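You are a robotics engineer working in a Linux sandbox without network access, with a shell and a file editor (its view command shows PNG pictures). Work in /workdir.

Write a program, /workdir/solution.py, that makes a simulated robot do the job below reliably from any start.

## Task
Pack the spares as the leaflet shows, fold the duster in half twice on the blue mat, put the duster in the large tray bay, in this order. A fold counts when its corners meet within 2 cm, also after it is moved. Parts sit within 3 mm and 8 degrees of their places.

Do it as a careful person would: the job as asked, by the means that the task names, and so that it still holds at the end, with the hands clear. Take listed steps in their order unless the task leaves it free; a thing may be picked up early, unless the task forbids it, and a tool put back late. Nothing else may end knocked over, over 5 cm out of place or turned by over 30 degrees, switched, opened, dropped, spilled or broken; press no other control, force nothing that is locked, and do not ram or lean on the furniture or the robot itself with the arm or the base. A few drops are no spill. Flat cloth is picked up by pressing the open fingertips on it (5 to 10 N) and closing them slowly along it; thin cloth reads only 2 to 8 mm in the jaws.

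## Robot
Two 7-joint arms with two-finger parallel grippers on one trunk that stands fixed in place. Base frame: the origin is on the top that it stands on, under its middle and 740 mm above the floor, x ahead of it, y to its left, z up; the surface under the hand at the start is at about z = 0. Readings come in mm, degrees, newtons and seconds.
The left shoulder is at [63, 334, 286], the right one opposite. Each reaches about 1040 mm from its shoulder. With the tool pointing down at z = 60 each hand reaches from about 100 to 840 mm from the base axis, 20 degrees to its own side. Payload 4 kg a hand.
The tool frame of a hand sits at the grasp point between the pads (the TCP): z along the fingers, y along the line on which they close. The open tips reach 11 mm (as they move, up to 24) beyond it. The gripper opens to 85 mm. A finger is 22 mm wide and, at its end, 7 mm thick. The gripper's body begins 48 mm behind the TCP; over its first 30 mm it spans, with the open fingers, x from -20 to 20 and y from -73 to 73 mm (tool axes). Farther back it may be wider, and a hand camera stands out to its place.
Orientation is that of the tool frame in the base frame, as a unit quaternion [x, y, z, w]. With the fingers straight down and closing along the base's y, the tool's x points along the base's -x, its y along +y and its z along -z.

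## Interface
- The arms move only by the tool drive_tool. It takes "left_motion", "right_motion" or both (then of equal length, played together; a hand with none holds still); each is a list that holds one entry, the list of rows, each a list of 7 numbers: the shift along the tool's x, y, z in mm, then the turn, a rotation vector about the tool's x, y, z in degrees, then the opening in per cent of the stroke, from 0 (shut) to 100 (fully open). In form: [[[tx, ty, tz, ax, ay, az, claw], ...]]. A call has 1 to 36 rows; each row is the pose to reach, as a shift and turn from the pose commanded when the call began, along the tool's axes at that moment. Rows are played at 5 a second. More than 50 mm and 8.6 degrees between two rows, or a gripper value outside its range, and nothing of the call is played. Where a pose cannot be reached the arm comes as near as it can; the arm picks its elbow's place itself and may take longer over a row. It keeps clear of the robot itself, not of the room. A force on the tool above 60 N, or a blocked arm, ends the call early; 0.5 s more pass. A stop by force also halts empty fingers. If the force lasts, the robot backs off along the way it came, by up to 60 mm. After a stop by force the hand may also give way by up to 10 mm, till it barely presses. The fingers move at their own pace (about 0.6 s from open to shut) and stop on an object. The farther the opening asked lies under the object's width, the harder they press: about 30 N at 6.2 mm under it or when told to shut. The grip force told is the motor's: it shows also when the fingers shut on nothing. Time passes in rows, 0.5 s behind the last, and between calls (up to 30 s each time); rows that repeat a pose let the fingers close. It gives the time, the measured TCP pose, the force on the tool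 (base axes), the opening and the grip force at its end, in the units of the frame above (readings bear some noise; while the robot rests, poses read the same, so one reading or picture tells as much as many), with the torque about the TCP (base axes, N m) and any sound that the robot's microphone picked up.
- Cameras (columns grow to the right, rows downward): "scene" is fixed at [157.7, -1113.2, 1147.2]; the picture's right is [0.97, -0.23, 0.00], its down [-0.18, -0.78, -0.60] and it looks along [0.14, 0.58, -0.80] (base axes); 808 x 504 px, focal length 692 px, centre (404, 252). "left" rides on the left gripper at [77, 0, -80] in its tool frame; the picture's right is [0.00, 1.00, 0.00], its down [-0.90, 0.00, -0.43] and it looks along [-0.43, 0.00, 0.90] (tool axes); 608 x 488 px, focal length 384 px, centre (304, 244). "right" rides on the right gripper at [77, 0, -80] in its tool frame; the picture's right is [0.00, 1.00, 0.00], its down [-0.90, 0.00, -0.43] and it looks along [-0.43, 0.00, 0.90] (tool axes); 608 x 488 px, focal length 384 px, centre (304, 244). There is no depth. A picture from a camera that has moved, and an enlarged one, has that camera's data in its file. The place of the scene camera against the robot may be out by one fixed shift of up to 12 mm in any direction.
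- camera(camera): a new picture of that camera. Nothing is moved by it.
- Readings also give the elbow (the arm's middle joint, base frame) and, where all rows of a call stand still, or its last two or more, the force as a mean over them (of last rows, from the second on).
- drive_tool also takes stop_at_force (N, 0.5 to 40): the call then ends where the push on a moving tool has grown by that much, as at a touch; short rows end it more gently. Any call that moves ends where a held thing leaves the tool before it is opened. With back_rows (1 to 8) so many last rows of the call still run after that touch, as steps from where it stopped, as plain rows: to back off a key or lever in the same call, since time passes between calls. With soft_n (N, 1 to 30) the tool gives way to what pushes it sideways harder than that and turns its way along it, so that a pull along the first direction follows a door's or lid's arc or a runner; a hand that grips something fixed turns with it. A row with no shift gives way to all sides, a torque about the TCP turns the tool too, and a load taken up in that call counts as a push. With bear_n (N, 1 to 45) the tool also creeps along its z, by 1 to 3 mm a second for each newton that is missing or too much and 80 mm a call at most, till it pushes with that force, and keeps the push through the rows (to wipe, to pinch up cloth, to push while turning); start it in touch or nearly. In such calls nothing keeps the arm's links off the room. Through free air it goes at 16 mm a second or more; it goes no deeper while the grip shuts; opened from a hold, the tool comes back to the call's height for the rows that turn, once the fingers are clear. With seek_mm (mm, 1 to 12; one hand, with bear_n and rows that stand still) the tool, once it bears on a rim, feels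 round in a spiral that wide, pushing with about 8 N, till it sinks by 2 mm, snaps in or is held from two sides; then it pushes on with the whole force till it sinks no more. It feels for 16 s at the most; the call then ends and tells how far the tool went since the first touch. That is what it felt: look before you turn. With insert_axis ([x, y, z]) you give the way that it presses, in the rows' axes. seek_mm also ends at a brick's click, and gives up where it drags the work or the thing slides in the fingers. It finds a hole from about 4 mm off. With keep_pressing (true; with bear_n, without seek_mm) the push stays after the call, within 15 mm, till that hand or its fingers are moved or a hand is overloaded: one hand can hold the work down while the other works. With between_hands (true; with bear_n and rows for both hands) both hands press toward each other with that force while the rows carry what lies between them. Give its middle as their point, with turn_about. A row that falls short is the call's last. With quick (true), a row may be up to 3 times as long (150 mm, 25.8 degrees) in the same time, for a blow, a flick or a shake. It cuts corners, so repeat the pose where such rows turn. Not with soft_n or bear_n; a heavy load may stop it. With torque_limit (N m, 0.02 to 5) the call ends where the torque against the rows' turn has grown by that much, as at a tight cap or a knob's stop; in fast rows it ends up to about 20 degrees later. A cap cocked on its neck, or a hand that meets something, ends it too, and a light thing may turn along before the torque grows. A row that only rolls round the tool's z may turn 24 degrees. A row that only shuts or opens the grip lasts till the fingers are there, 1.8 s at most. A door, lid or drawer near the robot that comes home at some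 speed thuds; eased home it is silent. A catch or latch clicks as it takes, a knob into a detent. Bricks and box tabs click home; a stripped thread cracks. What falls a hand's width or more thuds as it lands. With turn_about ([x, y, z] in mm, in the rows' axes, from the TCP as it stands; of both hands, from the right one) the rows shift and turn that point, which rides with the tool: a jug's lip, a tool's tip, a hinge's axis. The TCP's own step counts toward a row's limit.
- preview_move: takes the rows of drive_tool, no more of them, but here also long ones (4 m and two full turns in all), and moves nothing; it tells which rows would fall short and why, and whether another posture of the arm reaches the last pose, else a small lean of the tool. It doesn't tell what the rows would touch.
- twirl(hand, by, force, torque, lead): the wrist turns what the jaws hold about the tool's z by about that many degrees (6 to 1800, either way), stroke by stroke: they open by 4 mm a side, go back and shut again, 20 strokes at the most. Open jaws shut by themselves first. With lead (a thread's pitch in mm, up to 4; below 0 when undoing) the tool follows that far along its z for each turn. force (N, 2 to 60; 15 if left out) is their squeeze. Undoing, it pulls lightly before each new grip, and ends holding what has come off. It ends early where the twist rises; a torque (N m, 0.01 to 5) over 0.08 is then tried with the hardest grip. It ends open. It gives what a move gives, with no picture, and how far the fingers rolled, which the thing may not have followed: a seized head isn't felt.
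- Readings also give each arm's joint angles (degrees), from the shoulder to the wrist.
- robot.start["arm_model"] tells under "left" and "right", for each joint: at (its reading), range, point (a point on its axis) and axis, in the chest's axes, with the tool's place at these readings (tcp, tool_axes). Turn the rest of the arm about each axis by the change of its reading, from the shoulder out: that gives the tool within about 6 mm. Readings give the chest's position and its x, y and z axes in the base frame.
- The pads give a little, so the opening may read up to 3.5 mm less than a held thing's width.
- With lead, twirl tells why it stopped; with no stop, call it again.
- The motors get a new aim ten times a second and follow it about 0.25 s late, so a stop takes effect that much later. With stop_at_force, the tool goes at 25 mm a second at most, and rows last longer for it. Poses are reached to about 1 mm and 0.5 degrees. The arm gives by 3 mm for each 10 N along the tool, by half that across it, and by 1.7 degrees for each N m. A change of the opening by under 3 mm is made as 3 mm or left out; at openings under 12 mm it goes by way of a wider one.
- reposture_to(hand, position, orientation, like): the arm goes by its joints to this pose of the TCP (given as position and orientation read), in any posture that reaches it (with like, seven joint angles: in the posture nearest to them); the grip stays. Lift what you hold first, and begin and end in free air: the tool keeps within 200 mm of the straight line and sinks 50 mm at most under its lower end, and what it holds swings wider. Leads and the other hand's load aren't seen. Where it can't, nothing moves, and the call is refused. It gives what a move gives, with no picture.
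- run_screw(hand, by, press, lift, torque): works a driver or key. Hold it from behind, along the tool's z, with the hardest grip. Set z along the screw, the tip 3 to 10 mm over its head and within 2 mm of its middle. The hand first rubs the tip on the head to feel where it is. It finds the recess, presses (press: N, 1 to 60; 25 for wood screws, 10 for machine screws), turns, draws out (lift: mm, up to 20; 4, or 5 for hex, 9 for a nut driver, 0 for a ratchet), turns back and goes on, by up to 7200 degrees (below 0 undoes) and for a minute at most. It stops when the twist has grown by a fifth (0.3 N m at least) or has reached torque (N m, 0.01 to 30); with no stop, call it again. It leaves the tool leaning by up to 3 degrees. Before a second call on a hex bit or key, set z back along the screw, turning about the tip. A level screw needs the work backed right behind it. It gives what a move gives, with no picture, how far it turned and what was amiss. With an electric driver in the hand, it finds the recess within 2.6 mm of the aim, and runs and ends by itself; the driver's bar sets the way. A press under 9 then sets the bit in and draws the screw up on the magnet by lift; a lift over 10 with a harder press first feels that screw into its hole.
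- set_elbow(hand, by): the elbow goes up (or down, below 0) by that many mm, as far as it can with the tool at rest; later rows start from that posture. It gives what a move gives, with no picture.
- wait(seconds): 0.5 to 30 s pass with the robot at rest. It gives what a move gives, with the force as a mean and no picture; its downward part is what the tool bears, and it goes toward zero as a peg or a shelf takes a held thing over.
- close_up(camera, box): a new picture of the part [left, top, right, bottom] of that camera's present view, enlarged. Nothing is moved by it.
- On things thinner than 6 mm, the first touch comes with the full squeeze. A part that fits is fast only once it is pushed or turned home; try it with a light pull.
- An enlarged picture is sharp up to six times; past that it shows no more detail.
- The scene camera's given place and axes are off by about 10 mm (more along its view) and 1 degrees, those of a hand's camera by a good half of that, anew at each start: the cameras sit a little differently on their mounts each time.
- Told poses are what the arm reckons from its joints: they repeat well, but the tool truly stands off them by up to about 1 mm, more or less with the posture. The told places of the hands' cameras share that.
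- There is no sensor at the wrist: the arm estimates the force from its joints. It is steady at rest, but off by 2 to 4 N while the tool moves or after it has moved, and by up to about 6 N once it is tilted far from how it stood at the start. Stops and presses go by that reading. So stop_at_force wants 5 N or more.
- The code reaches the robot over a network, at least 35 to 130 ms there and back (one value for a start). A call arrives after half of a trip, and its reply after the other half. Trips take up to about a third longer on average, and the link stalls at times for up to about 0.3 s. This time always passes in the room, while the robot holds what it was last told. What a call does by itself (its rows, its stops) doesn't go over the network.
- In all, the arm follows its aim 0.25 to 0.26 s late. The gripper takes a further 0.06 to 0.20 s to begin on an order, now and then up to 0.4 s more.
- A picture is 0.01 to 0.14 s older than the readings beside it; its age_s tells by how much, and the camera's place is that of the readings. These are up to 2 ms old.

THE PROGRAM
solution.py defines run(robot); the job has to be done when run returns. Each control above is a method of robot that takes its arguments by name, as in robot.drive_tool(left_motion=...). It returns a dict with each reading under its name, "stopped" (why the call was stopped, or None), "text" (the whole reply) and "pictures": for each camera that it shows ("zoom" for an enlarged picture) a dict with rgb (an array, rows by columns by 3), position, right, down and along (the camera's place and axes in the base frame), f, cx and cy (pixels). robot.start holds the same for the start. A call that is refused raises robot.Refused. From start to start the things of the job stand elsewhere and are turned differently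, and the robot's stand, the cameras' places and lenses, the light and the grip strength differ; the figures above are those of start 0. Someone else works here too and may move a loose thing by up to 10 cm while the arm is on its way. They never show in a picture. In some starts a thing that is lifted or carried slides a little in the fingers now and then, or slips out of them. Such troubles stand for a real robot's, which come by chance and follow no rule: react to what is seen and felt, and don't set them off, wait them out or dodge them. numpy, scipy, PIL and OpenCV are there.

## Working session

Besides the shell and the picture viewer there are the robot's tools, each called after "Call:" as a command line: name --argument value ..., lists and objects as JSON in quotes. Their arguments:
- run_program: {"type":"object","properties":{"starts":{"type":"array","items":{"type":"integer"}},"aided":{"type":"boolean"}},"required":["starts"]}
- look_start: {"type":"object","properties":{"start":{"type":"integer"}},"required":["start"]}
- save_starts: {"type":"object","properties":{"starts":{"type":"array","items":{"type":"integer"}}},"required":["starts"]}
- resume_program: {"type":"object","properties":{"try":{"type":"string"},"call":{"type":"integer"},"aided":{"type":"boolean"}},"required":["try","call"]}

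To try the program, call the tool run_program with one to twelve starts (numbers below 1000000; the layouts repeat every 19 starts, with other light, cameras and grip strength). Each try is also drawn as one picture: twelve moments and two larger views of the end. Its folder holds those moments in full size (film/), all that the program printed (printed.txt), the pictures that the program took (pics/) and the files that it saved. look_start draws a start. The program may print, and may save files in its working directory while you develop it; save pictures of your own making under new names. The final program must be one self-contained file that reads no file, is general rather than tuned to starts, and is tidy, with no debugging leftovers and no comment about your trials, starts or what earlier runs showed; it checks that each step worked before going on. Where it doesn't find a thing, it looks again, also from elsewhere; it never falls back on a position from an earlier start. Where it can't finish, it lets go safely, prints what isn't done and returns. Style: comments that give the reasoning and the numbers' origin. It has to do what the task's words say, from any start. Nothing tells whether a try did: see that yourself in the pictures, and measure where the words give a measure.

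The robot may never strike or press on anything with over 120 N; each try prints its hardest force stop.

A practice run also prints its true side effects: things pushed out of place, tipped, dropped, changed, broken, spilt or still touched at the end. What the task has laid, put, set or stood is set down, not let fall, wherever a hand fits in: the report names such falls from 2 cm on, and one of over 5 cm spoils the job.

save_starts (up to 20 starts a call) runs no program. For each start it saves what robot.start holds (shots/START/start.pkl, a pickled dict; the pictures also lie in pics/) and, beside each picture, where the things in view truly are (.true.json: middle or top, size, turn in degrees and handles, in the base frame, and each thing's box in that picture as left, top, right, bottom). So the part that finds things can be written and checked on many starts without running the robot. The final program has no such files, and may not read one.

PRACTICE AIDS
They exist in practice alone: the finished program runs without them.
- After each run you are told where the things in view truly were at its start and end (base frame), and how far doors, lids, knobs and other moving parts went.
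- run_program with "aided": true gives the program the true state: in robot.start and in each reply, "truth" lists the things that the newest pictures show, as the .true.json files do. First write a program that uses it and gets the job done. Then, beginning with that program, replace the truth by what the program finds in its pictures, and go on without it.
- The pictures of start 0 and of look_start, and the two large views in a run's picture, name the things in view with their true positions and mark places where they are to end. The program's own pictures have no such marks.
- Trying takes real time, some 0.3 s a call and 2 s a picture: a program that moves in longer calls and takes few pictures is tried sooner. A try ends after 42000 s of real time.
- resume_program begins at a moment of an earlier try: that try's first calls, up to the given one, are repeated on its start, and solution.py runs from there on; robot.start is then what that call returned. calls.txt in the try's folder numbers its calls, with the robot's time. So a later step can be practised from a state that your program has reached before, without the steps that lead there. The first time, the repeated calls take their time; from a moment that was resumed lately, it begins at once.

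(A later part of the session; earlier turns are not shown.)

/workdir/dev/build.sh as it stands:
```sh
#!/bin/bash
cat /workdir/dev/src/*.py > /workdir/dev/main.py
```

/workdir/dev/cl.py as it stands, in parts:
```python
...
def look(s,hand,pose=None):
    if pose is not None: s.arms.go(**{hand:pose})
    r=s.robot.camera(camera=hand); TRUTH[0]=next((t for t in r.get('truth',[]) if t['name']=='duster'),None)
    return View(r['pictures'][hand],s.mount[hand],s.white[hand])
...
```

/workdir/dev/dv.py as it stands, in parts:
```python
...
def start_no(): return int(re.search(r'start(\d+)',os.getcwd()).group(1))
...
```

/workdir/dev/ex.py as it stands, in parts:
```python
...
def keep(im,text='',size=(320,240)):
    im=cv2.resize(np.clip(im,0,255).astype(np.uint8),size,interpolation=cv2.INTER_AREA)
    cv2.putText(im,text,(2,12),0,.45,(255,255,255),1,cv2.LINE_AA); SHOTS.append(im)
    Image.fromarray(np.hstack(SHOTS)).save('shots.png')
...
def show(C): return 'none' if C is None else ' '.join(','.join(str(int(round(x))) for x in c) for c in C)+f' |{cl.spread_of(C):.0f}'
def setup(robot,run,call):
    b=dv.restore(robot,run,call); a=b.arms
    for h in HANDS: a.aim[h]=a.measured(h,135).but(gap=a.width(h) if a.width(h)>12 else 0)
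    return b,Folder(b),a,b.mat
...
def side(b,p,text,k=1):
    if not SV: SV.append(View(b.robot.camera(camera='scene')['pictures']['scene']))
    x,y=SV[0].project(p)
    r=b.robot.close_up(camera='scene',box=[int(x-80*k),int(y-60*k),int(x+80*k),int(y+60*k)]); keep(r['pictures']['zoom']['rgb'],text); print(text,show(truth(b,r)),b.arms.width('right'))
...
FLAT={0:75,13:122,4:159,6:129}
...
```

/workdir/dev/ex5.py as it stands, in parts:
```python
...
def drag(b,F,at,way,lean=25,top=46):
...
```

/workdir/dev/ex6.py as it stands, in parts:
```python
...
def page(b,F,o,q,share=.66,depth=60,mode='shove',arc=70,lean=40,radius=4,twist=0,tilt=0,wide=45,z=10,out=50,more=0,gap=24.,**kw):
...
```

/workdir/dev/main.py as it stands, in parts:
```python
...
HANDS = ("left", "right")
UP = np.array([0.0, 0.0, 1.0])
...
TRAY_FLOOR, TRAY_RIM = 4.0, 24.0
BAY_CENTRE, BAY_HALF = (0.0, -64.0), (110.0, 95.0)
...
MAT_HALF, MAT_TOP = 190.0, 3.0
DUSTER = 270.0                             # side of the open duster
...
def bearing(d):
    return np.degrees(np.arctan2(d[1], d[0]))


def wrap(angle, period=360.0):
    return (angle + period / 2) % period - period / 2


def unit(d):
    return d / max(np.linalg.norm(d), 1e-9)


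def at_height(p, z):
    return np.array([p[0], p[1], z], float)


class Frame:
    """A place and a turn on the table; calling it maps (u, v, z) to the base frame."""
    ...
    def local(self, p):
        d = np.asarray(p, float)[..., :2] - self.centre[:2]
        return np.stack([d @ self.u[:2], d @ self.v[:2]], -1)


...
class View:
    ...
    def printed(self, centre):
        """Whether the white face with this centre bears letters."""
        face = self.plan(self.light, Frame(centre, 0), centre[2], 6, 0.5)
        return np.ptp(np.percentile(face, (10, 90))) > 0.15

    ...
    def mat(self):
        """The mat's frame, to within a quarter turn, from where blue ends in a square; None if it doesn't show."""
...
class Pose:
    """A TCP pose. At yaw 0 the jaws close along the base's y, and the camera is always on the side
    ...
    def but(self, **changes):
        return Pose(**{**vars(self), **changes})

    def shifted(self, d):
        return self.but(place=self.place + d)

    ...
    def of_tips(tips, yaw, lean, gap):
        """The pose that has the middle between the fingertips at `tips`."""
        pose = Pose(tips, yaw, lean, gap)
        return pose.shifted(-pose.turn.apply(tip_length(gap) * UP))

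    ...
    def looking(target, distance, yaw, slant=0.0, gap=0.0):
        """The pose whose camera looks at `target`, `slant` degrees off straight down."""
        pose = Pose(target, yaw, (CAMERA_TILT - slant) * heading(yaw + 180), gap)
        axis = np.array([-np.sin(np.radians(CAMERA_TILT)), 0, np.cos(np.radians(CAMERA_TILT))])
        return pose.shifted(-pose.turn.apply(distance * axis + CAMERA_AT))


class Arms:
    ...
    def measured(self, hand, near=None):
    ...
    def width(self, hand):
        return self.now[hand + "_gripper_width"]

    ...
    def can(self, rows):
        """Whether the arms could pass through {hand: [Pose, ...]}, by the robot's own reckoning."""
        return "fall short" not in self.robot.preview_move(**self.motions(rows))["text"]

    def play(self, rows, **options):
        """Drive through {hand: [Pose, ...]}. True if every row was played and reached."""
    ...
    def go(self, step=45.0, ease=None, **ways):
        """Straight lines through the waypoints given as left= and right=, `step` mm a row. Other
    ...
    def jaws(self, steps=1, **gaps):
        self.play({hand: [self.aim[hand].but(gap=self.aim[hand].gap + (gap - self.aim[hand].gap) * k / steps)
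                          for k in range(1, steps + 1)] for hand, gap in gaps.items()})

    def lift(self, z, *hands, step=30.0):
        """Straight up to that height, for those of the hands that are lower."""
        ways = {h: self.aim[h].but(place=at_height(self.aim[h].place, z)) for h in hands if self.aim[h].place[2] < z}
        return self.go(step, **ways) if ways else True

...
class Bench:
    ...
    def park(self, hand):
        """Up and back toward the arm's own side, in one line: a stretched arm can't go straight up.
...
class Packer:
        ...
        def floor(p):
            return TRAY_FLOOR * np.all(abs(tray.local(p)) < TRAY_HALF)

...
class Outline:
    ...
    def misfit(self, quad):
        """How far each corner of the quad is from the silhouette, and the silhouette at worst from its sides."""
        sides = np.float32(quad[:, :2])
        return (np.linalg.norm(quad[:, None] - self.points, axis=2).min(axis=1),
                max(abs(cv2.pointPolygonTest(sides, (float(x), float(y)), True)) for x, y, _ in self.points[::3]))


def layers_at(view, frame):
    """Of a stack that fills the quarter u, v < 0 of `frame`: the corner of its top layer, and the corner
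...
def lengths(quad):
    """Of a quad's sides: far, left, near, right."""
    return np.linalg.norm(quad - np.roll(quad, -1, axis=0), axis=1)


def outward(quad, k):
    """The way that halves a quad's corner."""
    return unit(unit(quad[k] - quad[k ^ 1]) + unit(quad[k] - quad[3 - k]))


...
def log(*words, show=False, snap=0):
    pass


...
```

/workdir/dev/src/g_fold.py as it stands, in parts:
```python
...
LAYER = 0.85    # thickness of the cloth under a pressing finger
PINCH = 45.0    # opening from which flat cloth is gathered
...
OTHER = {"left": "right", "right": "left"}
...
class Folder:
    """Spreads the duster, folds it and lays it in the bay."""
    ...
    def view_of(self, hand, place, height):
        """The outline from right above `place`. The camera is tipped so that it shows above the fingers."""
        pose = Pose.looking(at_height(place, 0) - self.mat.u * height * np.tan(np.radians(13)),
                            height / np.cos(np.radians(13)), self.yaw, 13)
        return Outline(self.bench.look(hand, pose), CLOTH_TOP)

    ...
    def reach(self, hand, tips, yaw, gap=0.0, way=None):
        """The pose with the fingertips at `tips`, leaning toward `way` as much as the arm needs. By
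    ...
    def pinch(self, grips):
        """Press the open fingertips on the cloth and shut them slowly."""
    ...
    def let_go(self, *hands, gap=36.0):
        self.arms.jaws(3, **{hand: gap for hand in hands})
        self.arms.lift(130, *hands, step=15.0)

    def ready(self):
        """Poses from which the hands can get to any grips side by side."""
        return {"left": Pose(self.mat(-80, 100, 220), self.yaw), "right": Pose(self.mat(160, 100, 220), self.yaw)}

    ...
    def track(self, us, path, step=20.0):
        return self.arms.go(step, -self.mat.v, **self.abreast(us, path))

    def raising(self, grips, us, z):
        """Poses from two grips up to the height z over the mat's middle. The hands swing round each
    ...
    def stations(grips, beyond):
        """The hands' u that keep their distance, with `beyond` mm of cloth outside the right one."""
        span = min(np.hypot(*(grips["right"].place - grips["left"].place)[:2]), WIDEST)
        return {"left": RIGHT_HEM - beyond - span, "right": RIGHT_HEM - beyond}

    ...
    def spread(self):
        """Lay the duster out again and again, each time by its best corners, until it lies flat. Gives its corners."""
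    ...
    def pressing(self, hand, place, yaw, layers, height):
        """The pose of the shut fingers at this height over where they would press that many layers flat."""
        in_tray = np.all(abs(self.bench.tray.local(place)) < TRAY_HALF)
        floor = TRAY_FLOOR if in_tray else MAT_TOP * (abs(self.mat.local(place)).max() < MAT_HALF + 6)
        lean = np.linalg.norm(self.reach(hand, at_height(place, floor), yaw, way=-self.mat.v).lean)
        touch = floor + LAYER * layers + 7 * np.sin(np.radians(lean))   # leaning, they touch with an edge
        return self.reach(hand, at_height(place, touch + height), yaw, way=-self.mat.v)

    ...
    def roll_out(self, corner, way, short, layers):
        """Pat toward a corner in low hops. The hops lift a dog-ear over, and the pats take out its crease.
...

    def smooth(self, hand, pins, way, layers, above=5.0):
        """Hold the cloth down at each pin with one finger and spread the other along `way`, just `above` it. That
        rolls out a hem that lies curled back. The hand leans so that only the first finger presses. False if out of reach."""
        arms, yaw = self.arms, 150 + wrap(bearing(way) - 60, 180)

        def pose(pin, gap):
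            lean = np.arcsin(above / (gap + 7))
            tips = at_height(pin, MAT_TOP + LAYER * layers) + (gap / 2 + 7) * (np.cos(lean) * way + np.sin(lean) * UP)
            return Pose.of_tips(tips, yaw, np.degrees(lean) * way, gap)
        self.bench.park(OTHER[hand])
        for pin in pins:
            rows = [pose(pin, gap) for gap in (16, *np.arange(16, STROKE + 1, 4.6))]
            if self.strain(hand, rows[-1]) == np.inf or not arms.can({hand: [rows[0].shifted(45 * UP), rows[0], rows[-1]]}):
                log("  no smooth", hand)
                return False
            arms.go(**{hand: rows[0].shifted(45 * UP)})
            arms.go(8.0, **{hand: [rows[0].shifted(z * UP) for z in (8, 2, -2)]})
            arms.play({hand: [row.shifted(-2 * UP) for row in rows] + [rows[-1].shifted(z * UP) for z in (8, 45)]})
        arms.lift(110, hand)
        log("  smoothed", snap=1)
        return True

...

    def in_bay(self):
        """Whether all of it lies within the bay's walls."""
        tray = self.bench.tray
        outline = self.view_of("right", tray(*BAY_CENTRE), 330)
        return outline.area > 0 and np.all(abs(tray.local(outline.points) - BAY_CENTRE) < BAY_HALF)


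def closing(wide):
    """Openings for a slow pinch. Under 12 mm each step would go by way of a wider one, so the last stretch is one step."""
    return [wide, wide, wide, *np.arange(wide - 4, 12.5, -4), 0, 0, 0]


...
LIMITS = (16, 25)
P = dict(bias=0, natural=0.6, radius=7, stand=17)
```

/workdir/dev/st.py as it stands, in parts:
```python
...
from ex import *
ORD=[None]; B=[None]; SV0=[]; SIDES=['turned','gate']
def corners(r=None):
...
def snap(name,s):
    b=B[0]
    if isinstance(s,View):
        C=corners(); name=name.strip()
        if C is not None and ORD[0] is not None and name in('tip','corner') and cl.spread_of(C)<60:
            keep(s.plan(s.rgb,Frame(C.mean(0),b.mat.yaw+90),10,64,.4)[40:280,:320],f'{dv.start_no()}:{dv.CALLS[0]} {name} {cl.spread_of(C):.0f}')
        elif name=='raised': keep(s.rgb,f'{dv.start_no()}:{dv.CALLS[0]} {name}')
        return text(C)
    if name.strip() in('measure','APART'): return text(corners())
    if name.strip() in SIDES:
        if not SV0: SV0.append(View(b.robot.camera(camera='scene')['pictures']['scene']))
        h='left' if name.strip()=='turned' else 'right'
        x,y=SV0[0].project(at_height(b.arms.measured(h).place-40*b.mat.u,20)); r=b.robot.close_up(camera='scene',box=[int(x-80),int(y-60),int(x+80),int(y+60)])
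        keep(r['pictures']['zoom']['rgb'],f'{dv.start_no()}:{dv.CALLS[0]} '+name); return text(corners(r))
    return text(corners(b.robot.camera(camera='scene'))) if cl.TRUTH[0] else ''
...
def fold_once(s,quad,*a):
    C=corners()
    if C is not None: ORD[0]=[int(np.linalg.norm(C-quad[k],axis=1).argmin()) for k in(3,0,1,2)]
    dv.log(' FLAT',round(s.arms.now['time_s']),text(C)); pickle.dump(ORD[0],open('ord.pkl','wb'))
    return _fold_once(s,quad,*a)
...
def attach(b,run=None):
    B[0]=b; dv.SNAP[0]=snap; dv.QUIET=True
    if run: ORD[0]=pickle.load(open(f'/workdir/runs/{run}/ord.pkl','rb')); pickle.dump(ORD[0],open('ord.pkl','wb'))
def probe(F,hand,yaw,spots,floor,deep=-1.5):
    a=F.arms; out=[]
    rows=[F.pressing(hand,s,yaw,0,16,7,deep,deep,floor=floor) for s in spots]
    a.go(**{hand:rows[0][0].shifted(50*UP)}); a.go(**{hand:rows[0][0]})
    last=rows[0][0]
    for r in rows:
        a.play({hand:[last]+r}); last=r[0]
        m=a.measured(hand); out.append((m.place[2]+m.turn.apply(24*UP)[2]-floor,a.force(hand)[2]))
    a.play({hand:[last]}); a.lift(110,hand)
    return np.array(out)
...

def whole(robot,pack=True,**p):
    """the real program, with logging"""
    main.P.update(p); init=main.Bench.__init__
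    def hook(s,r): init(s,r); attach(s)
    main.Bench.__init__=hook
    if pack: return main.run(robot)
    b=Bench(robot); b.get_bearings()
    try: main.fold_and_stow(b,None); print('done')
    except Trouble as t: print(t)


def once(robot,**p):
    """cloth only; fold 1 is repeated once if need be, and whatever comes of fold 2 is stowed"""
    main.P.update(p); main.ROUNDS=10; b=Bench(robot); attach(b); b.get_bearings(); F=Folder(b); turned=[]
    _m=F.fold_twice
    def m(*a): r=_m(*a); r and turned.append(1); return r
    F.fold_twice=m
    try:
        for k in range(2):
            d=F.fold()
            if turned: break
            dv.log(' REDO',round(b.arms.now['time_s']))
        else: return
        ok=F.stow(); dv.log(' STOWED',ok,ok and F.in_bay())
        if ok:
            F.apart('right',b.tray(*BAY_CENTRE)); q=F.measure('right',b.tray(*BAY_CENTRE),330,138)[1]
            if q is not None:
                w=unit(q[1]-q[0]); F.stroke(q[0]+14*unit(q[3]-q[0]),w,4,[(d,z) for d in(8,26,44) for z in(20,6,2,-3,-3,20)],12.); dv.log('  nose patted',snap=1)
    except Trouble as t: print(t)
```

```bash
cd /workdir && cat dev/src/c_move.py && sed -n 1,60p dev/src/d_bench.py
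```

```text
# --------------------------------------------------------------------------- motion

def tip_length(gap):
    """How far the fingertips stand beyond the TCP: the linkage draws them back as the jaws open."""
    return float(np.interp(gap, (0, 20, 45, 60, STROKE), (24, 24, 21.5, 18, 11)))


class Pose:
    """A TCP pose. At yaw 0 the jaws close along the base's y, and the camera is always on the side
    yaw + 180. `lean` is a level vector: where the fingers point, and by how many degrees off plumb.
    The wrists can turn from yaw -30 to 300, so yaws are never wrapped."""

    def __init__(self, place, yaw, lean=np.zeros(3), gap=None):
        self.place, self.yaw, self.lean, self.gap = np.array(place, float), yaw, np.array(lean, float), gap

    @property
    def turn(self):
        tip = Rotation.from_rotvec(np.cross(self.lean, UP), degrees=True)
        return tip * Rotation.from_euler("z", self.yaw, degrees=True) * Rotation.from_quat([0, 1, 0, 0])

    def but(self, **changes):
        return Pose(**{**vars(self), **changes})

    def shifted(self, d):
        return self.but(place=self.place + d)

    def toward(self, other, t):
        mix = [a + t * (b - a) for a, b in zip((self.place, self.yaw, self.lean), (other.place, other.yaw, other.lean))]
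        return Pose(*mix, other.gap)

    def eased(self, hand, way=None):
        """Near its own foot the arm can't hold the tool plumb, as the elbow folds only so far. Lean the
        fingers toward `way` (by default toward the foot) until the wrist is far enough out."""
        way = unit(at_height(SHOULDER[hand] - self.place, 0)) if way is None else way
        for extra in np.arange(0, 45, 0.5):
            pose = self.but(lean=self.lean + extra * way)
            if np.linalg.norm(pose.place - pose.turn.apply(WRIST * UP) - SHOULDER[hand]) >= FOLDED_ARM:
                break
        return pose

    @staticmethod
    def of_tips(tips, yaw, lean, gap):
        """The pose that has the middle between the fingertips at `tips`."""
        pose = Pose(tips, yaw, lean, gap)
        return pose.shifted(-pose.turn.apply(tip_length(gap) * UP))

    @staticmethod
    def looking(target, distance, yaw, slant=0.0, gap=0.0):
        """The pose whose camera looks at `target`, `slant` degrees off straight down."""
        pose = Pose(target, yaw, (CAMERA_TILT - slant) * heading(yaw + 180), gap)
        axis = np.array([-np.sin(np.radians(CAMERA_TILT)), 0, np.cos(np.radians(CAMERA_TILT))])
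        return pose.shifted(-pose.turn.apply(distance * axis + CAMERA_AT))


class Arms:
    """Absolute moves on top of drive_tool, whose rows count from the pose last commanded."""

    def __init__(self, robot):
        self.robot, self.now = robot, robot.start
        self.aim, self.unsure = {}, set()
        for hand in HANDS:
            self.aim[hand] = self.measured(hand, 0.0).but(gap=min(self.width(hand), STROKE))

    def measured(self, hand, near=None):
        turn = Rotation.from_quat(self.now[hand + "_orientation"])
        axis = turn.apply(UP)
        lean = unit(at_height(axis, 0)) * np.degrees(np.arccos(np.clip(-axis[2], -1, 1)))
        yaw = bearing((Rotation.from_rotvec(np.cross(UP, lean), degrees=True) * turn).apply([-1, 0, 0]))
        near = self.aim[hand].yaw if near is None else near
        gap = self.aim[hand].gap if hand in self.aim else None
        return Pose(self.now[hand + "_position"], near + wrap(yaw - near), lean, gap)

    def width(self, hand):
        return self.now[hand + "_gripper_width"]

    def force(self, hand):
        return np.array(self.now[hand + "_contact_force"], float)

    def motions(self, rows):
        """{hand: [Pose, ...]} as the robot takes it: along the tool's axes, from the pose last commanded."""
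        motions = {}
        for hand, poses in rows.items():
            back = self.aim[hand].turn.inv()
            motions[hand + "_motion"] = [[
                [*back.apply(p.place - self.aim[hand].place).tolist(),
                 *(back * p.turn).as_rotvec(degrees=True).tolist(),
                 float(np.clip((p.gap or 0) / STROKE * 100, 0, 100))] for p in poses]]
        return motions

    def can(self, rows):
        """Whether the arms could pass through {hand: [Pose, ...]}, by the robot's own reckoning."""
        return "fall short" not in self.robot.preview_move(**self.motions(rows))["text"]

    def play(self, rows, **options):
        """Drive through {hand: [Pose, ...]}. True if every row was played and reached."""
        for first in range(0, len(next(iter(rows.values()))), 36):
            chunk = {hand: poses[first:first + 36] for hand, poses in rows.items()}
            self.now = self.robot.drive_tool(**self.motions(chunk), **options)
            done = not self.now["stopped"]
            for hand, poses in chunk.items():
                self.aim[hand] = poses[-1]
                there = self.measured(hand)
                off = np.linalg.norm(there.place - poses[-1].place)
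                twist = np.degrees((there.turn.inv() * poses[-1].turn).magnitude())
                loaded = np.linalg.norm(self.force(hand)) > 5
                # After a stop or a press the robot's aim is only roughly known, and a loaded arm gives:
                # take the reading for it, and once more when the hand is next in free air.
                if self.now["stopped"] or "bear_n" in options or off > 8 or twist > 3:
                    self.aim[hand] = there
                    self.unsure.add(hand)
                    done = done and ("bear_n" in options or (off < 15 and twist < 5))
                elif not loaded and (hand in self.unsure or off > 2.5 or twist > 1):
                    self.aim[hand] = there
                    self.unsure.discard(hand)
            if not done:
                return False
        return True

    def go(self, step=45.0, ease=None, **ways):
        """Straight lines through the waypoints given as left= and right=, `step` mm a row. Other
        keywords go to drive_tool. A waypoint without a gap keeps the jaws as they are."""
        options = {k: ways.pop(k) for k in list(ways) if k not in HANDS}
        ways = {hand: way if isinstance(way, list) else [way] for hand, way in ways.items()}
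        rows = {hand: [self.aim[hand]] for hand in ways}
        for goals in zip(*ways.values()):
            legs = {}
            for hand, goal in zip(ways, goals):
                start = rows[hand][-1]
                legs[hand] = start, goal.but(gap=start.gap if goal.gap is None else goal.gap).eased(hand, ease)
            # A row may turn by 8.6 degrees; 6.5 leaves room for the easing on the way.
            count = int(np.ceil(max(max(np.linalg.norm(a.place - b.place) / step,
                                        (abs(a.yaw - b.yaw) + np.linalg.norm(a.lean - b.lean)) / 6.5, 0.1)
                                    for a, b in legs.values())))
            while True:
                new = {hand: [a] + [a.toward(b, k / count).eased(hand, ease) for k in range(1, count + 1)]
                       for hand, (a, b) in legs.items()}
                jerk = max((p.turn.inv() * q.turn).magnitude() for r in new.values() for p, q in zip(r, r[1:]))
                if np.degrees(jerk) < 8.3 or count > 100:
                    break
                count += 1 + count // 4
            for hand in ways:
                rows[hand] += new[hand][1:]
        return self.play({hand: r[1:] for hand, r in rows.items()}, **options)

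    def reposture(self, hand, pose, joints):
        """Go there by the joints, into the posture nearest to these angles, if the robot finds a way."""
        try:
            self.now = self.robot.reposture_to(hand=hand, position=pose.place.tolist(),
                                               orientation=pose.turn.as_quat().tolist(), like=joints)
        except self.robot.Refused:
            return
        self.aim[hand] = self.measured(hand, pose.yaw)

    def settle(self, hand, pose):
        """Go there and take out what the joints' friction leaves over, about a millimetre."""
        self.go(30.0, **{hand: pose})
        for _ in range(2):
            there = self.measured(hand)
            if np.linalg.norm((there.place - pose.place)[:2]) < 0.4:
                break
            self.aim[hand] = there
            self.go(**{hand: pose})

    def jaws(self, steps=1, **gaps):
        self.play({hand: [self.aim[hand].but(gap=self.aim[hand].gap + (gap - self.aim[hand].gap) * k / steps)
                          for k in range(1, steps + 1)] for hand, gap in gaps.items()})

    def lift(self, z, *hands, step=30.0):
        """Straight up to that height, for those of the hands that are lower."""
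        ways = {h: self.aim[h].but(place=at_height(self.aim[h].place, z)) for h in hands if self.aim[h].place[2] < z}
        return self.go(step, **ways) if ways else True

    def touch(self, hand, depth, force=5.0):
        """Sink by `depth` at most, until something is felt. True if it was."""
        self.go(3.0, stop_at_force=force, **{hand: self.aim[hand].shifted(-depth * UP)})
        return "force" in (self.now["stopped"] or "")


# --------------------------------------------------------------------------- the bench

PARKED = {"left": Pose((220, 110, 330), 135), "right": Pose((420, -470, 330), 135)}
ELBOW_UP = {"left": [54, -5, 0, 107, 0, 78, -2], "right": [-21, 10, 0, 91, 0, 79, -21]}   # joints there, with the rolls at 0
HOVER = 165.0   # TCP height from which what lies under the tool shows clear of the fingers and their load


class Bench:
    """The robot with what it has learnt about its cameras and the table."""

    def __init__(self, robot):
        self.robot, self.arms = robot, Arms(robot)
        self.mount = {hand: np.zeros(6) for hand in HANDS}
        self.white = {hand: np.ones(3) for hand in HANDS}
        self.tray = self.mat = None

    def look(self, hand, pose=None):
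        if pose is not None:
            self.arms.go(**{hand: pose})
        picture = self.robot.camera(camera=hand)["pictures"][hand]
        return View(picture, self.mount[hand], self.white[hand])

    def park(self, hand):
        """Up and back toward the arm's own side, in one line: a stretched arm can't go straight up.
        Work near its foot can wind the upper arm round, which would cost it reach; that is undone here."""
        arms, pose = self.arms, PARKED[hand]
        if np.linalg.norm(arms.aim[hand].place - pose.place) > 5:
            arms.go(**{hand: pose})
        if abs(np.subtract(arms.now[hand + "_joint angles"], ELBOW_UP[hand])).max() > 35:
            arms.reposture(hand, pose, ELBOW_UP[hand])

    def find_tray(self):
        """Look over the right arm's part of the table until the tray shows."""
        for x, y in ((400, -430), (480, -300), (420, -600), (300, -560), (560, -460)):
            tray = self.look("right", Pose((x, y, 330), 135)).tray()
            if tray is not None:
                self.tray = tray
                return
        raise Trouble("the tray was not found")

    def rings(self, view, reach, spares=RINGED):
        """Sightings of those empty holders that lie clear of the picture's edge and the fingers."""
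        found = []
        for spare in spares:
            x, y = view.project(self.tray(*spare.seat, RING_TOP / 2))
            if 35 < x < 573 and 35 < y < (255 if abs(x - 304) < 150 else 300):
                centre, quality = view.holder(spare, self.tray, reach)
                if quality > 0.4:
                    found.append((view, spare, view.project(centre)))
        return found

    def learn_tray(self):
        """Find the tray. Its grey floor tells the right camera's colour cast, its rings the true mount."""
        self.find_tray()
        # Near and far, turned and shifted: only so do a mount's shift and its twist come apart.
        views = [self.look("right", Pose(self.tray(u, v, z), self.tray.yaw + yaw)) for u, v, z, yaw in
                 ((-30, 30, 300, 180), (-20, 90, 170, 180), (-30, 70, 160, 265), (40, 110, 290, 265), (-30, 110, 170, 90))]
        floor = np.concatenate([view.plan(view.rgb, Frame(self.tray(u, -10), 0), TRAY_FLOOR, 16, 2).reshape(-1, 3)
```

```bash
cd /workdir
cp -r dev/src dev/src_ctx14; grep -h " scan " runs/1[2-6]*/log.txt | cut -c1-150 | head -12; for s in 20 26 23; do grep -E "^(210|211|335|336|307|308) " runs/175_start$s/joints.txt | cut -d'|' -f1; done; cat dev/src/f_outline.py | sed -n 60,145p
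```

```text
210 270 -153 74 : 49 49 -30 84 26 56 49 
211 150 -33 40 : 141 56 61 144 43 -24 -12 
210 -3 -164 285 : 112 28 25 76 -11 79 -43 
211 193 31 36 : 77 32 15 129 -22 21 2 
307 101 -96 36 : 99 40 21 110 -24 34 -18 
308 102 -96 131 : 102 30 26 106 -16 48 -24 
335 278 -160 73 : 70 46 8 83 -8 54 74 
336 150 -37 39 : 129 46 41 143 -8 -19 39 
210 166 62 36 : 57 31 -14 135 27 16 -51 
211 166 61 131 : 44 17 -29 129 13 37 -38 
307 274 -157 74 : 66 45 0 84 -1 53 -110 
308 152 -31 35 : 129 47 42 144 -1 -19 -145 
            found.append(Corner(ring[0], [unit(ring[40 * k] - ring[6 * k]) for k in (1, -1)], angles[i],
                                self.likeness(ring[0], bearing(ahead[i]) + angles[i] / 2, 90, 50)))
        return found

    def pairs(self):
        """Places that two hands might take: any two tips, or a clean corner and a place far along its hem.
        The corner at that hem's end is often doubled over, and only falls open if it is left free."""
        corners = self.corners()
        pairs = [(a, b) for a in corners for b in corners if a is not b]
        for corner in (c for c in corners if c.clean > 0.6):
            ring = np.roll(self.points, -np.linalg.norm(self.points - corner.place, axis=1).argmin(), axis=0)
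            for k in (1, -1):
                end, held = ring[240 * k % len(ring)], ring[220 * k % len(ring)]
                if np.linalg.norm(end - corner.place) > 232 and self.straight(corner.place, end):
                    back = unit(ring[190 * k] - end)
                    stand_in = Corner(end, [back], 180, self.likeness(held, bearing(back) - 90 * k, 180, 32), DUSTER - 240)
                    pairs += [(corner, stand_in), (stand_in, corner)]
        return pairs

    def farthest(self, way):
        return self.points[np.argmax(self.points @ way)]

    def straight(self, a, b):
        """Whether the silhouette runs straight from a to b."""
        along = a + np.linspace(0.1, 0.9, 17)[:, None] * (b - a)
        return np.linalg.norm(along[:, None] - self.points, axis=2).min(axis=1).max() < 12

    def edge(self, near, inward):
        """The place by `near` where a finger that comes along `inward` meets the silhouette."""
        way = Frame(near, bearing(inward))
        x, y = way.local(self.points).T
        met = x[(abs(y) < 11) & (abs(x) < 45)]
        return way(np.median(met) if len(met) else 0.0, 0, near[2])

    def quad(self, yaw):
        """Corners of the four straight lines that fit it best, anticlockwise from the one nearest to yaw + 45."""
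        centre, _, turn = cv2.minAreaRect(np.float32(self.points[:, :2]))
        lines = []
        for k in range(4):
            side = Frame(centre, yaw + wrap(turn - yaw, 90) + 90 * k)
            x, y = side.local(self.points).T
            on = self.points[(x > 0.5 * x.max()) & (abs(y) < 0.75 * abs(y).max()), :2]
            dx, dy, x0, y0 = cv2.fitLine(np.float32(on), cv2.DIST_L1, 0, 0.01, 0.001).ravel()
            lines.append((dy, -dx, dx * y0 - dy * x0))
        meets = np.cross(lines, np.roll(lines, -1, axis=0))
        return np.c_[meets[:, :2] / meets[:, 2:], np.full(4, self.points[0, 2])]

    def misfit(self, quad):
        """How far each corner of the quad is from the silhouette, and the silhouette at worst from its sides."""
        sides = np.float32(quad[:, :2])
        return (np.linalg.norm(quad[:, None] - self.points, axis=2).min(axis=1),
                max(abs(cv2.pointPolygonTest(sides, (float(x), float(y)), True)) for x, y, _ in self.points[::3]))


def layers_at(view, frame):
    """Of a stack that fills the quarter u, v < 0 of `frame`: the corner of its top layer, and the corner
    that shows farthest from it, each as (u, v). The edge of a layer shows on the next one as a thin dark line."""
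    half, step = 70, 0.5
    blobs, _ = ndimage.label(view.plan(view.colour("orange"), frame, frame.centre[2] + 7, half, step) > 0.5)
    cover = np.uint8(blobs == np.bincount(blobs.ravel(), blobs.ravel() > 0).argmax())   # not the amber spares beside it
    inner = np.float32(cv2.erode(cover, np.ones((7, 7), np.uint8)))
    light = view.plan(view.light + view.rg / 2, frame, frame.centre[2] + 7, half, step) * inner
    wide, fine = (cv2.GaussianBlur(light, (0, 0), s) / (cv2.GaussianBlur(inner, (0, 0), s) + 1e-6) for s in (5, 1))
    # Averaged along either hem, the line has no gaps where the layers touch, and the grain is down to 0.005.
    lines = np.max([ndimage.gaussian_filter((wide - fine) * inner, blur) for blur in ((9, 0), (0, 9))], axis=0)
    marks, _ = ndimage.label(lines > 0.019, np.ones((3, 3)))
    spans = np.array([0] + [np.hypot(a.stop - a.start, b.stop - b.start) * step for a, b in ndimage.find_objects(marks)])
    free = (cover > 0) & (spans[marks] < 18)
    # Rays from well inside end where the top layer does.
    ways, reach = np.array([heading(a)[:2] for a in np.arange(0, 91)]), np.arange(0, 100, step)
    cells = (-48 + ways[:, None] * reach[:, None] + half) / step
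    ends = ndimage.median_filter(reach[ndimage.map_coordinates(free, cells.T, order=0).argmin(axis=0)], 5)
    rim = -48 + ways * ends[:, None]
    cloth = np.argwhere(cover) * step - half
    top, tips = rim[rim.sum(axis=1).argmax()], cloth[(cloth @ [[1, 1, 0.4], [0.4, 1, 1]]).argmax(axis=0)]
    return top, tips[np.linalg.norm(tips - top, axis=1).argmax()]


def lengths(quad):
    """Of a quad's sides: far, left, near, right."""
    return np.linalg.norm(quad - np.roll(quad, -1, axis=0), axis=1)


def outward(quad, k):
    """The way that halves a quad's corner."""
    return unit(unit(quad[k] - quad[k ^ 1]) + unit(quad[k] - quad[3 - k]))
```

```bash
cd /workdir && python3 - <<'E'
p='dev/src/g_fold.py'; s=open(p).read()
a=s.index("    def smooth(self, hand, pins"); b=s.index("    def in_bay(self):")
new='''    def feel(self, hand, corner, way, bare, depths):
        """Count the layers that reach to within each of `depths` of a corner, by the height at which the shut
        fingers come to rest there, against that on a bare place nearby. A camera sees only the top one."""
        arms = self.arms
        for yaw in sorted((y for y in bearing(way) + (-90, 90, 270, 450) if -25 < y < 295), key=lambda y: abs(y - 135)):
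            presses = [[self.pressing(hand, place, yaw, 0, z) for z in (32, 9, 3, -1, -1)]
                       for place in (bare, *(corner - (depth - 7) * way for depth in depths))]
            if arms.can({hand: [presses[0][0].shifted(50 * UP), presses[0][1], presses[-1][1]]}):
                break
        else:
            log("  no feel")
            return np.zeros(len(depths))
        arms.go(**{hand: presses[0][0].shifted(50 * UP)})
        heights, above = [], presses[0][0]
        for press in presses:
            arms.go(25.0, **{hand: [above, *press]})
            heights.append(arms.measured(hand).place[2] - press[-1].place[2])
            above = press[0]
        arms.lift(110, hand)
        log("  felt", *(f"{d}:{h - heights[0]:.1f}" for d, h in zip(depths, heights[1:])), heights[0], snap=1)
        return (np.array(heights[1:]) - heights[0]) / LAYER

    def corner(self, hand, quad, k):
        """A close look at the right (0) or left (1) open corner of a stack: where the top layer's corner
        is, and the one that shows farthest from it."""
        frame = Frame(quad[k], bearing(outward(quad, k)) - 45)
        view = self.bench.look(hand, Pose.looking(frame(-20, -50) if k else frame(-38, -38), 230, self.yaw - 45 - 45 * k, 19))
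        top, other = (frame(*p) for p in layers_at(view, frame))
        log("  corner", k, self.mat.local(quad[k]), self.mat.local(top), self.mat.local(other), snap=view)
        return top, other

    # ---- folding

    def fold_once(self, quad):
        """Lift it by its midline, so that both halves hang equally long, and lay them toward the far side."""
        left, right = (quad[1] + quad[2]) / 2, (quad[0] + quad[3]) / 2
        along = unit(right - left)
        yaw = 135 + wrap(bearing(along) + 45)
        grips = {"left": self.reach("left", left + 35 * along, yaw, PINCH), "right": self.reach("right", right - 35 * along, yaw, PINCH)}
        self.arms.go(**self.ready())
        if self.pinch(grips):
            us = self.stations(self.arms.aim, 18)
            self.arms.go(15.0, **self.raising(self.arms.aim, us, 166))
            self.track(us, [(-45, 166)])
            # The hems are swept along the mat before they bear weight, so that none of them is left curled ahead.
            self.track(us, [(-38, 130), (15, 120), (55, 98), (115, 48), (150, 24), (170, 14)], 12.0)
            log("  held", self.arms.width("left"), self.arms.width("right"))
        self.let_go(*HANDS, gap=34.0)

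    def take_edge(self, hand, edge, inward, yaw, layers, draw=0.0):
        """Take all layers at an edge, where a pinch would gather only the top one. One finger presses on them and
        draws the top layer inward by `draw`. Then the other comes down on the mat and shoves the edge up to the
        first. Gives how far from the edge they are held, or None."""
        arms, high = self.arms, LAYER * layers

        def pose(inner, gap, level, z):   # the hand rolls so that the outer finger is on that level
            tips = at_height(edge, MAT_TOP + (high + level) / 2 + z) + (inner - max(gap, 8) / 2) * inward
            return Pose.of_tips(tips, yaw, np.degrees((high - level) / (max(gap, 14) + 7)) * inward, gap)
        self.bench.park(OTHER[hand])
        for depth in (61, 74):   # enough for the layers to arch up between the fingers
            wide = depth + 10
            down = [pose(depth - draw, wide, 5 * (draw > 0), z) for z in (60, 10, 3, -1, -1)]
            shut = [pose(depth, gap, 0, -1.8) for gap in (wide, *closing(wide))]
            if not arms.can({hand: [down[0], down[-1], shut[-1]]}):
                log("  no take")
                return None
            arms.go(**{hand: down[0]})
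            arms.go(8.0, **{hand: down[1:]})
            if draw > 0:
                arms.go(4.0, **{hand: [pose(depth, wide, 5, -1)] * 2})
            arms.play({hand: shut}, bear_n=10)
            arms.go(3.0, **{hand: [arms.aim[hand].but(gap=0.0).shifted(4 * UP)] * 5})
            log("  taken", depth, draw, arms.width(hand), snap=1)
            # The top layer alone, doubled, reads 2 mm. A kink that stands across the jaws keeps them from the inner layers.
            if 2.2 < arms.width(hand) < (7.5 if depth == 61 else 99):
                return depth
            arms.play({hand: [pose(depth, gap, 0, 0) for gap in (14, 25, 40, 55, wide)]})
            arms.lift(110, hand)
            draw = 0.0
        return None

    def fold_twice(self, outline, quad, shift):
        """Turn the right end over onto the left one like a page. The top layer's corners lie `shift` to the
        right of the bottom one's. False if it wasn't got hold of."""
        arms, share = self.arms, 0.66   # held nearer the open side, which would otherwise trail behind
        start, end = (share * hem + (1 - share) * fold for hem, fold in ((quad[0], quad[3]), (quad[1], quad[2])))
        along = unit(end - start)
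        start, yaw = outline.edge(start, along), self.yaw - 90 + wrap(bearing(along) - self.yaw)
        if (depth := self.take_edge("left", start, along, yaw, 2, max(P["draw"] + share * shift, 0))) is None:
            return False
        held, hinge = arms.aim["left"].but(gap=0.0), at_height((start + end) / 2, 0)
        radius = (end - start) @ along / 2 - depth + P["radius"]
        # The fingers lean over with the page as far as the trunk lets them, so that the hem flops outward when they open.
        for lean in (35, 20, 5):
            arc = [Pose.of_tips(hinge - radius * np.cos(np.pi * t) * along + (8 + 10 * t + 0.8 * radius * np.sin(np.pi * t)) * UP,
                                yaw, -lean * t * along, 0.0) for t in np.linspace(0, 1, 9)[2:]]
            out = arc[-1].but(lean=-lean / 2 * along, gap=24.0)
            away = [out.shifted(45 * along + 2 * UP), out.shifted(50 * along + 60 * UP)]
            if arms.can({"left": [arc[-1].but(gap=24.0), *away]}):
                break
        arms.go(8.0, left=[held.shifted(3 * along + 15 * UP), held.shifted(18 * along + 40 * UP)])
        arms.go(12.0, left=arc)
        arms.jaws(2, left=24.0)
        arms.go(6.0, left=away)
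        log("  turned", lean, snap=1)
        return True

    def measure(self, hand, place, height, length):
        """Outline and corners of the folded duster, the open right and left ones first; no corners unless it
        is half its width by this length."""
        self.bench.park(OTHER[hand])
        outline = self.view_of(hand, place, height)
        if not outline.area:
            return outline, None
        quad = outline.quad(self.mat.yaw)[::-1]
        log(" measure", lengths(quad), *outline.misfit(quad), outline.whole, snap=1)
        return outline, quad if np.all(abs(lengths(quad) - (length, DUSTER / 2 + 3) * 2) < P["slack"]) else None

    def apart(self, hand, place):
        """How far the corners of the twice folded duster are from meeting, as far as they show."""
        quad = self.measure(hand, place, 330, DUSTER / 2 + 3)[1]
        if quad is None:
            return np.inf
        self.feel(hand, quad[1], outward(quad, 1), quad[1] + 20 * unit(quad[1] - quad[0]) + 30 * unit(quad[2] - quad[1]), (45, 22, 16, 10))
        top, other = self.corner(hand, quad, 1)
        self.sure = [top]
        log(" APART", hand, np.linalg.norm(top - other), np.linalg.norm((top - quad[1])[:2]), snap=1)
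        return max(np.linalg.norm((top - p)[:2]) for p in (other, quad[1]))

    def fold(self):
        """Spread it and fold it twice. Gives how far its corners are from meeting."""
        self.fold_once(self.spread())
        self.sure = []
        return self.fold_again()

    def fold_again(self):
        middle = self.mat(40, 115)
        outline, quad = self.measure("left", middle, 500, DUSTER)
        if quad is None:
            return np.inf
        for k in (0, 1):
            self.roll_out(quad[k], outward(quad, k), outline.misfit(quad)[0][k], 2)
        for _ in range(3):
            outline, quad = self.measure("left", middle, 500, DUSTER)
            if quad is None:
                break
            for k in (0, 1):
                self.feel("left", quad[k], outward(quad, k), quad[k] + 25 * unit(quad[k] - quad[3 - k]) + 20 * unit(quad[k ^ 1] - quad[k]), (40, 16, 10))
            (right, right_under), (left, left_under) = (self.corner("left", quad, k) for k in (0, 1))
            along = unit(quad[0] - quad[1])
            shift = (right - right_under + left - left_under) @ along   # the bottom layer shows at one end only
            log(" shift", shift)
            if max(np.linalg.norm(right - right_under), np.linalg.norm(left - left_under)) > 30:
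                break
            if self.fold_twice(outline, quad, shift):
                self.roll_out(0.7 * quad[1] + 0.3 * quad[2], -along, 28, 4)
                top = self.corner("left", quad, 1)[0]
                self.roll_out(quad[1], outward(quad, 1), min(np.linalg.norm((top - quad[1])[:2]) / 2, 30), 4)
                return self.apart("left", (quad[1] + quad[2]) / 2 + DUSTER / 4 * along)
        return np.inf

    # ---- putting away

    def stow(self):
        """Take it by the second fold, which leaves its corners untouched, and lay it in the bay.
        False if it wasn't got hold of."""
        arms, tray, share = self.arms, self.bench.tray, P["share"]
        for _ in range(2):
            outline, quad = self.measure("left", self.mat(-20, 115), 330, DUSTER / 2 + 3)
            if quad is None:
                return False
            ahead = unit(quad[0] + quad[3] - quad[1] - quad[2])
            edge = outline.edge(share * quad[0] + (1 - share) * quad[3], -ahead)
            if depth := self.take_edge("right", edge, -ahead, 135 + wrap(bearing(ahead) - 45), 4):
                break
        else:
            return False

        def pose(place, z, way, lean=20, gap=0.0):   # the fingers point back to the cloth that trails from them
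            return Pose.of_tips(at_height(place, z), 135 + wrap(bearing(way) - 45), -lean * way, gap)
        start = edge - (depth - 4) * ahead
        if P["hang"]:
            arms.go(10.0, right=[pose(start + d * ahead, z, ahead, lean) for d, z, lean in ((2, 20, 12), (-8, 55, 20), (-8, 125, 20))])
            arms.go(20.0, right=pose(tray(-55, -64), 125, tray.u))
            log("  gate", arms.width("right"), snap=1)
            path = ((-52, 88, 20), (-25, 60, 20), (10, 32, 20), (45, 12, 15))
        else:
            gate = tray(-175, -35)
            way = unit(at_height(gate - start - 25 * ahead, 0))
            arms.go(10.0, right=[pose(start + 3 * ahead, 18, ahead, 15), pose(start + 25 * ahead, 40, unit(ahead + way))])
            arms.go(15.0, right=[pose(start + 25 * ahead + 50 * way, 45, way), pose(gate - 30 * way, 50, way), pose(gate, 60, unit(way + tray.u))])
            log("  gate", arms.width("right"), snap=1)
            path = ((-110, 62, 20), (-50, 56, 20), (0, 32, 20), (45, 12, 15))
        arms.go(12.0, right=[pose(tray(u, -64), z, tray.u, lean) for u, z, lean in path])
        log("  landed", arms.width("right"), snap=1)
        arms.go(6.0, right=pose(tray(45, -64), TRAY_FLOOR + 4 * LAYER, tray.u, -3))
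        arms.play({"right": [pose(tray(42 + gap / 2, -64), TRAY_FLOOR + 4 * LAYER + gap / 20 - 1, tray.u, -6, gap) for gap in (14, 24, 34, 44)]})
        arms.go(6.0, right=arms.aim["right"].shifted(-25 * tray.u))
        arms.lift(120, "right")
        log("  opened", snap=1)
        self.roll_out(tray(75, -64), tray.u, 28, 4)
        return True

'''
s=s[:a]+new+s[b:]
s=s.replace('P = dict(bias=0, natural=0.6, radius=7, stand=17)','P = dict(natural=0.6, radius=7, draw=10, share=0.55, hang=1, slack=18)')
open(p,'w').write(s)
p='dev/st.py'; s=open(p).read()
s=s.replace("for k in(3,0,1,2)]","for k in(0,3,2,1)]").replace("SIDES=['turned','gate']","SIDES=['turned','gate','opened']")
a=s.index("def probe("); b=s.index("def whole(")
s=s[:a]+s[b:]
a=s.index("        ok=F.stow(); dv.log(")
s=s[:a]+'''        ok=F.stow(); dv.log(' STOWED',ok)
        if ok: F.apart('right',b.tray(*BAY_CENTRE))
    except Trouble as t: print(t)
_measure=Folder.measure
def measure(s,hand,place,height,length):
    o,q=_measure(s,hand,place,height,length)
    if hand=='right' and o.area: keep(o.view.rgb[:330,84:524],f'{dv.start_no()}:{dv.CALLS[0]} bay')
    return o,q
Folder.measure=measure
'''
s=s.replace("if name.strip() in('measure','APART')","if name.strip() in('measure','APART','FLAT')")
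open(p,'w').write(s)
E
bash dev/build.sh; python3 -c "import sys; sys.path.insert(0,'dev'); import main"; cat dev/cl.py | cut -c1-200
cat > dev/f.sh <<'E'
#!/bin/bash
# fold part of the logs
for d in /workdir/runs/$1; do echo == $(basename $d) $(tail -2 $d/printed.txt | cut -c1-200); awk '/FLAT/{on=1} /REDO/{print; on=0} on' $d/log.txt | grep -Ev " truth|pinched| held|${2:-zzzz}" | sed 's/  */ /g' | cut -c1-${3:-140}; done
E
cat > solution.py <<'E'
import sys; sys.path.insert(0,'/workdir/dev')
import st, dv
def run(robot):
    n=dv.start_no(); st.once(robot,hang=n%3>0,draw=14*(n%2),slack=30,share=0.58 if n%3 else 0.5)
E
```

```text
"""dev: tiles of every duster outline with truth, choices"""
import sys; sys.path.insert(0,'/workdir/dev')
import dv, pickle, numpy as np, cv2; from dv import main
from main import *
from PIL import Image
TILES=[]; DATA=[]; TRUTH=[None]; MAT=[None]
def px(p):
    u,v=MAT[0].local(p).T; return np.stack([(290-v)*.5,(250-u)*.5],-1).round().astype(int)
def tile(view):
    m=MAT[0]; u,v=np.meshgrid(250-np.arange(230)*2.,290-np.arange(210)*2.,indexing='ij')
    if m.local(view.place)[0]>260: u=u+220; v=v-120
    q=view.project(m(u,v,5)).astype(np.float32)
    return np.ascontiguousarray(np.clip(cv2.remap(view.rgb,q[...,0],q[...,1],cv2.INTER_LINEAR),0,255).astype(np.uint8))
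def save():
    if TILES: Image.fromarray(np.hstack(TILES)).save('tiles.png')
    pickle.dump(DATA,open('looks.pkl','wb'))
_look=Bench.look
def look(s,hand,pose=None):
    if pose is not None: s.arms.go(**{hand:pose})
    r=s.robot.camera(camera=hand); TRUTH[0]=next((t for t in r.get('truth',[]) if t['name']=='duster'),None)
    return View(r['pictures'][hand],s.mount[hand],s.white[hand])
Bench.look=look
def spread_of(C): return max(np.linalg.norm(a-b) for a in C for b in C)
_view_of=Folder.view_of
_view_tail=Folder.view_tail
def view_of(s,hand=None,place=None,height=None):
    o=_view_of(s,hand,place,height) if hand else _view_tail(s); MAT[0]=s.mat; t=tile(o.view); T=TRUTH[0]; C=None
    if T and 'own_corners' in T:
        C=np.array(T['own_corners']); main.log(' truth',' '.join(','.join(str(int(round(x))) for x in c) for c in np.c_[s.mat.local(C),C[:,2]]),f'|{spread_of(C):.0f}',T['lies_open'])
        for p in px(C+(s.mat.u*-220+s.mat.v*120)*(s.mat.local(o.view.place)[0]>260)): cv2.circle(t,tuple(map(int,p)),2,(0,255,0),-1)
    cv2.putText(t,f"{dv.start_no()}:{dv.CALLS[0]} {o.area/729:.0f}%",(2,11),0,.4,(255,255,255),1,cv2.LINE_AA)
    TILES.append(t); DATA.append((dv.CALLS[0],C,T and T.get('lies_open'),list(s.sure),list(s.used))); save()
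    return o
Folder.view_of=view_of; Folder.view_tail=view_of
_pinch=Folder.pinch
def pinch(s,grips,*a,**k):
    if TILES:
        for h,g in grips.items():
            c=g.place+g.turn.apply(22*UP); d=heading(g.yaw+90)*g.gap/2
            cv2.line(TILES[-1],*[tuple(map(int,px(c+k*d))) for k in(1,-1)],(0,255,255) if h=='left' else (255,0,255),1)
        save()
    return _pinch(s,grips,*a,**k)
Folder.pinch=pinch
```

```bash
cd /workdir && python3 - <<'E'
p='dev/src/g_fold.py'; s=open(p).read()
s=s.replace('''    def feel(self, hand, corner, way, bare, depths):''','''    def level(self, place):
        """Whether the shut fingers can be set down there, all on the mat or all on the bay's floor."""
        return abs(self.mat.local(place)).max() < MAT_HALF - 5 or np.all(abs(self.bench.tray.local(place) - BAY_CENTRE) + 16 < BAY_HALF)

    def feel(self, hand, quad, k, depths):''')
s=s.replace('''        arms = self.arms
        for yaw in sorted((y for y in bearing(way) + (-90, 90, 270, 450) if -25 < y < 295), key=lambda y: abs(y - 135)):
            presses = [[self.pressing(hand, place, yaw, 0, z) for z in (32, 9, 3, -1, -1)]
                       for place in (bare, *(corner - (depth - 7) * way for depth in depths))]
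            if arms.can({hand: [presses[0][0].shifted(50 * UP), presses[0][1], presses[-1][1]]}):
''','''        arms, way = self.arms, outward(quad, k)
        out = unit(quad[k] - quad[k ^ 1]), unit(quad[k] - quad[3 - k])
        beside = [quad[k] + 22 * a - along * b for along in (20, 60, 120) for a, b in (out, out[::-1])]
        places = [max(beside, key=self.level), *(quad[k] - (depth - 7) * way for depth in depths)]
        for yaw in sorted((y for y in bearing(way) + (-90, 90, 270, 450) if -25 < y < 295), key=lambda y: abs(y - 135)):
            presses = [[self.pressing(hand, place, yaw, 0, z) for z in (32, 9, 3, -1, -1)] for place in places]
            if all(map(self.level, places)) and arms.can({hand: [presses[0][0].shifted(50 * UP), presses[0][1], presses[-1][1]]}):
''')
s=s.replace('''self.feel(hand, quad[1], outward(quad, 1), quad[1] + 20 * unit(quad[1] - quad[0]) + 30 * unit(quad[2] - quad[1]), (45, 22, 16, 10))''','self.feel(hand, quad, 1, (45, 22, 16, 10))')
s=s.replace('''self.feel("left", quad[k], outward(quad, k), quad[k] + 25 * unit(quad[k] - quad[3 - k]) + 20 * unit(quad[k ^ 1] - quad[k]), (40, 16, 10))''','self.feel("left", quad, k, (40, 16, 10))')
open(p,'w').write(s)
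E
bash dev/build.sh; cp solution.py dev/batch.py; cat > solution.py <<'E'
import sys; sys.path.insert(0,'/workdir/dev')
from st import *
def run(robot):
    b,F,a,mat=setup(robot,'175_start24',98); attach(b); main.P.update(slack=30,draw=14)
    F.fold()
    if F.stow(): F.apart('right',b.tray(*BAY_CENTRE))
E
```

```text
(no output)
```

Call:
resume_program --try "175_start24" --call 98 --aided true

```text
start 24: the program ran to its end; ended at 488 s after 127 calls; force stops 0; side effects: none; picture: runs/176_start24/film.png
truly, at the start (base frame, mm): spares tray middle [389.0, -438.0, 12.0], turned -45.0 degrees; red wire nozzle middle [598.0, -587.0, 23.0], turned -48.0 degrees; yellow wire nozzle middle [369.0, -655.0, 23.0], turned -57.0 degrees; green wire nozzle middle [518.0, -644.0, 23.0], turned -29.0 degrees; spare sensor middle [605.0, -453.0, 23.0], turned -54.0 degrees; oil dropper middle [685.0, -488.0, 37.0], turned -17.0 degrees; grease pot middle [466.0, -682.0, 16.0], turned -34.0 degrees; test wire spool middle [532.0, -559.0, 17.0], turned -41.0 degrees; fuse pack middle [566.0, -499.0, 16.0], turned -11.0 degrees; duster middle [184.0, -192.0, 23.0], its own corners [[86.0, -217.0, 16.0], [173.0, -241.0, 5.0], [193.0, -240.0, 18.0], [220.0, -118.0, 4.0]], 24% lying open; blue mat top [159.0, -202.0, 3.0], turned -45.0 degrees; large tray bay top [344.0, -483.0, 4.0], turned -45.0 degrees; leaflet middle [588.0, -138.0, 133.0], turned -33.0 degrees
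truly, at the end (base frame, mm): spares tray middle [389.0, -438.0, 12.0], turned -45.0 degrees; red wire nozzle middle [598.0, -587.0, 23.0], turned -48.0 degrees; yellow wire nozzle middle [369.0, -655.0, 23.0], turned -57.0 degrees; green wire nozzle middle [518.0, -644.0, 23.0], turned -29.0 degrees; spare sensor middle [605.0, -453.0, 23.0], turned -54.0 degrees; oil dropper middle [685.0, -488.0, 37.0], turned -17.0 degrees; grease pot middle [466.0, -682.0, 16.0], turned -34.0 degrees; test wire spool middle [532.0, -559.0, 17.0], turned -41.0 degrees; fuse pack middle [566.0, -499.0, 16.0], turned -11.0 degrees; duster middle [374.0, -505.0, 10.0], its own corners [[272.0, -485.0, 6.0], [279.0, -505.0, 11.0], [312.0, -498.0, 5.0], [295.0, -480.0, 5.0]], 29% lying open; blue mat top [159.0, -202.0, 3.0], turned -45.0 degrees; large tray bay top [344.0, -483.0, 4.0], turned -45.0 degrees; leaflet middle [595.0, -132.0, 133.0], turned -35.0 degrees
```

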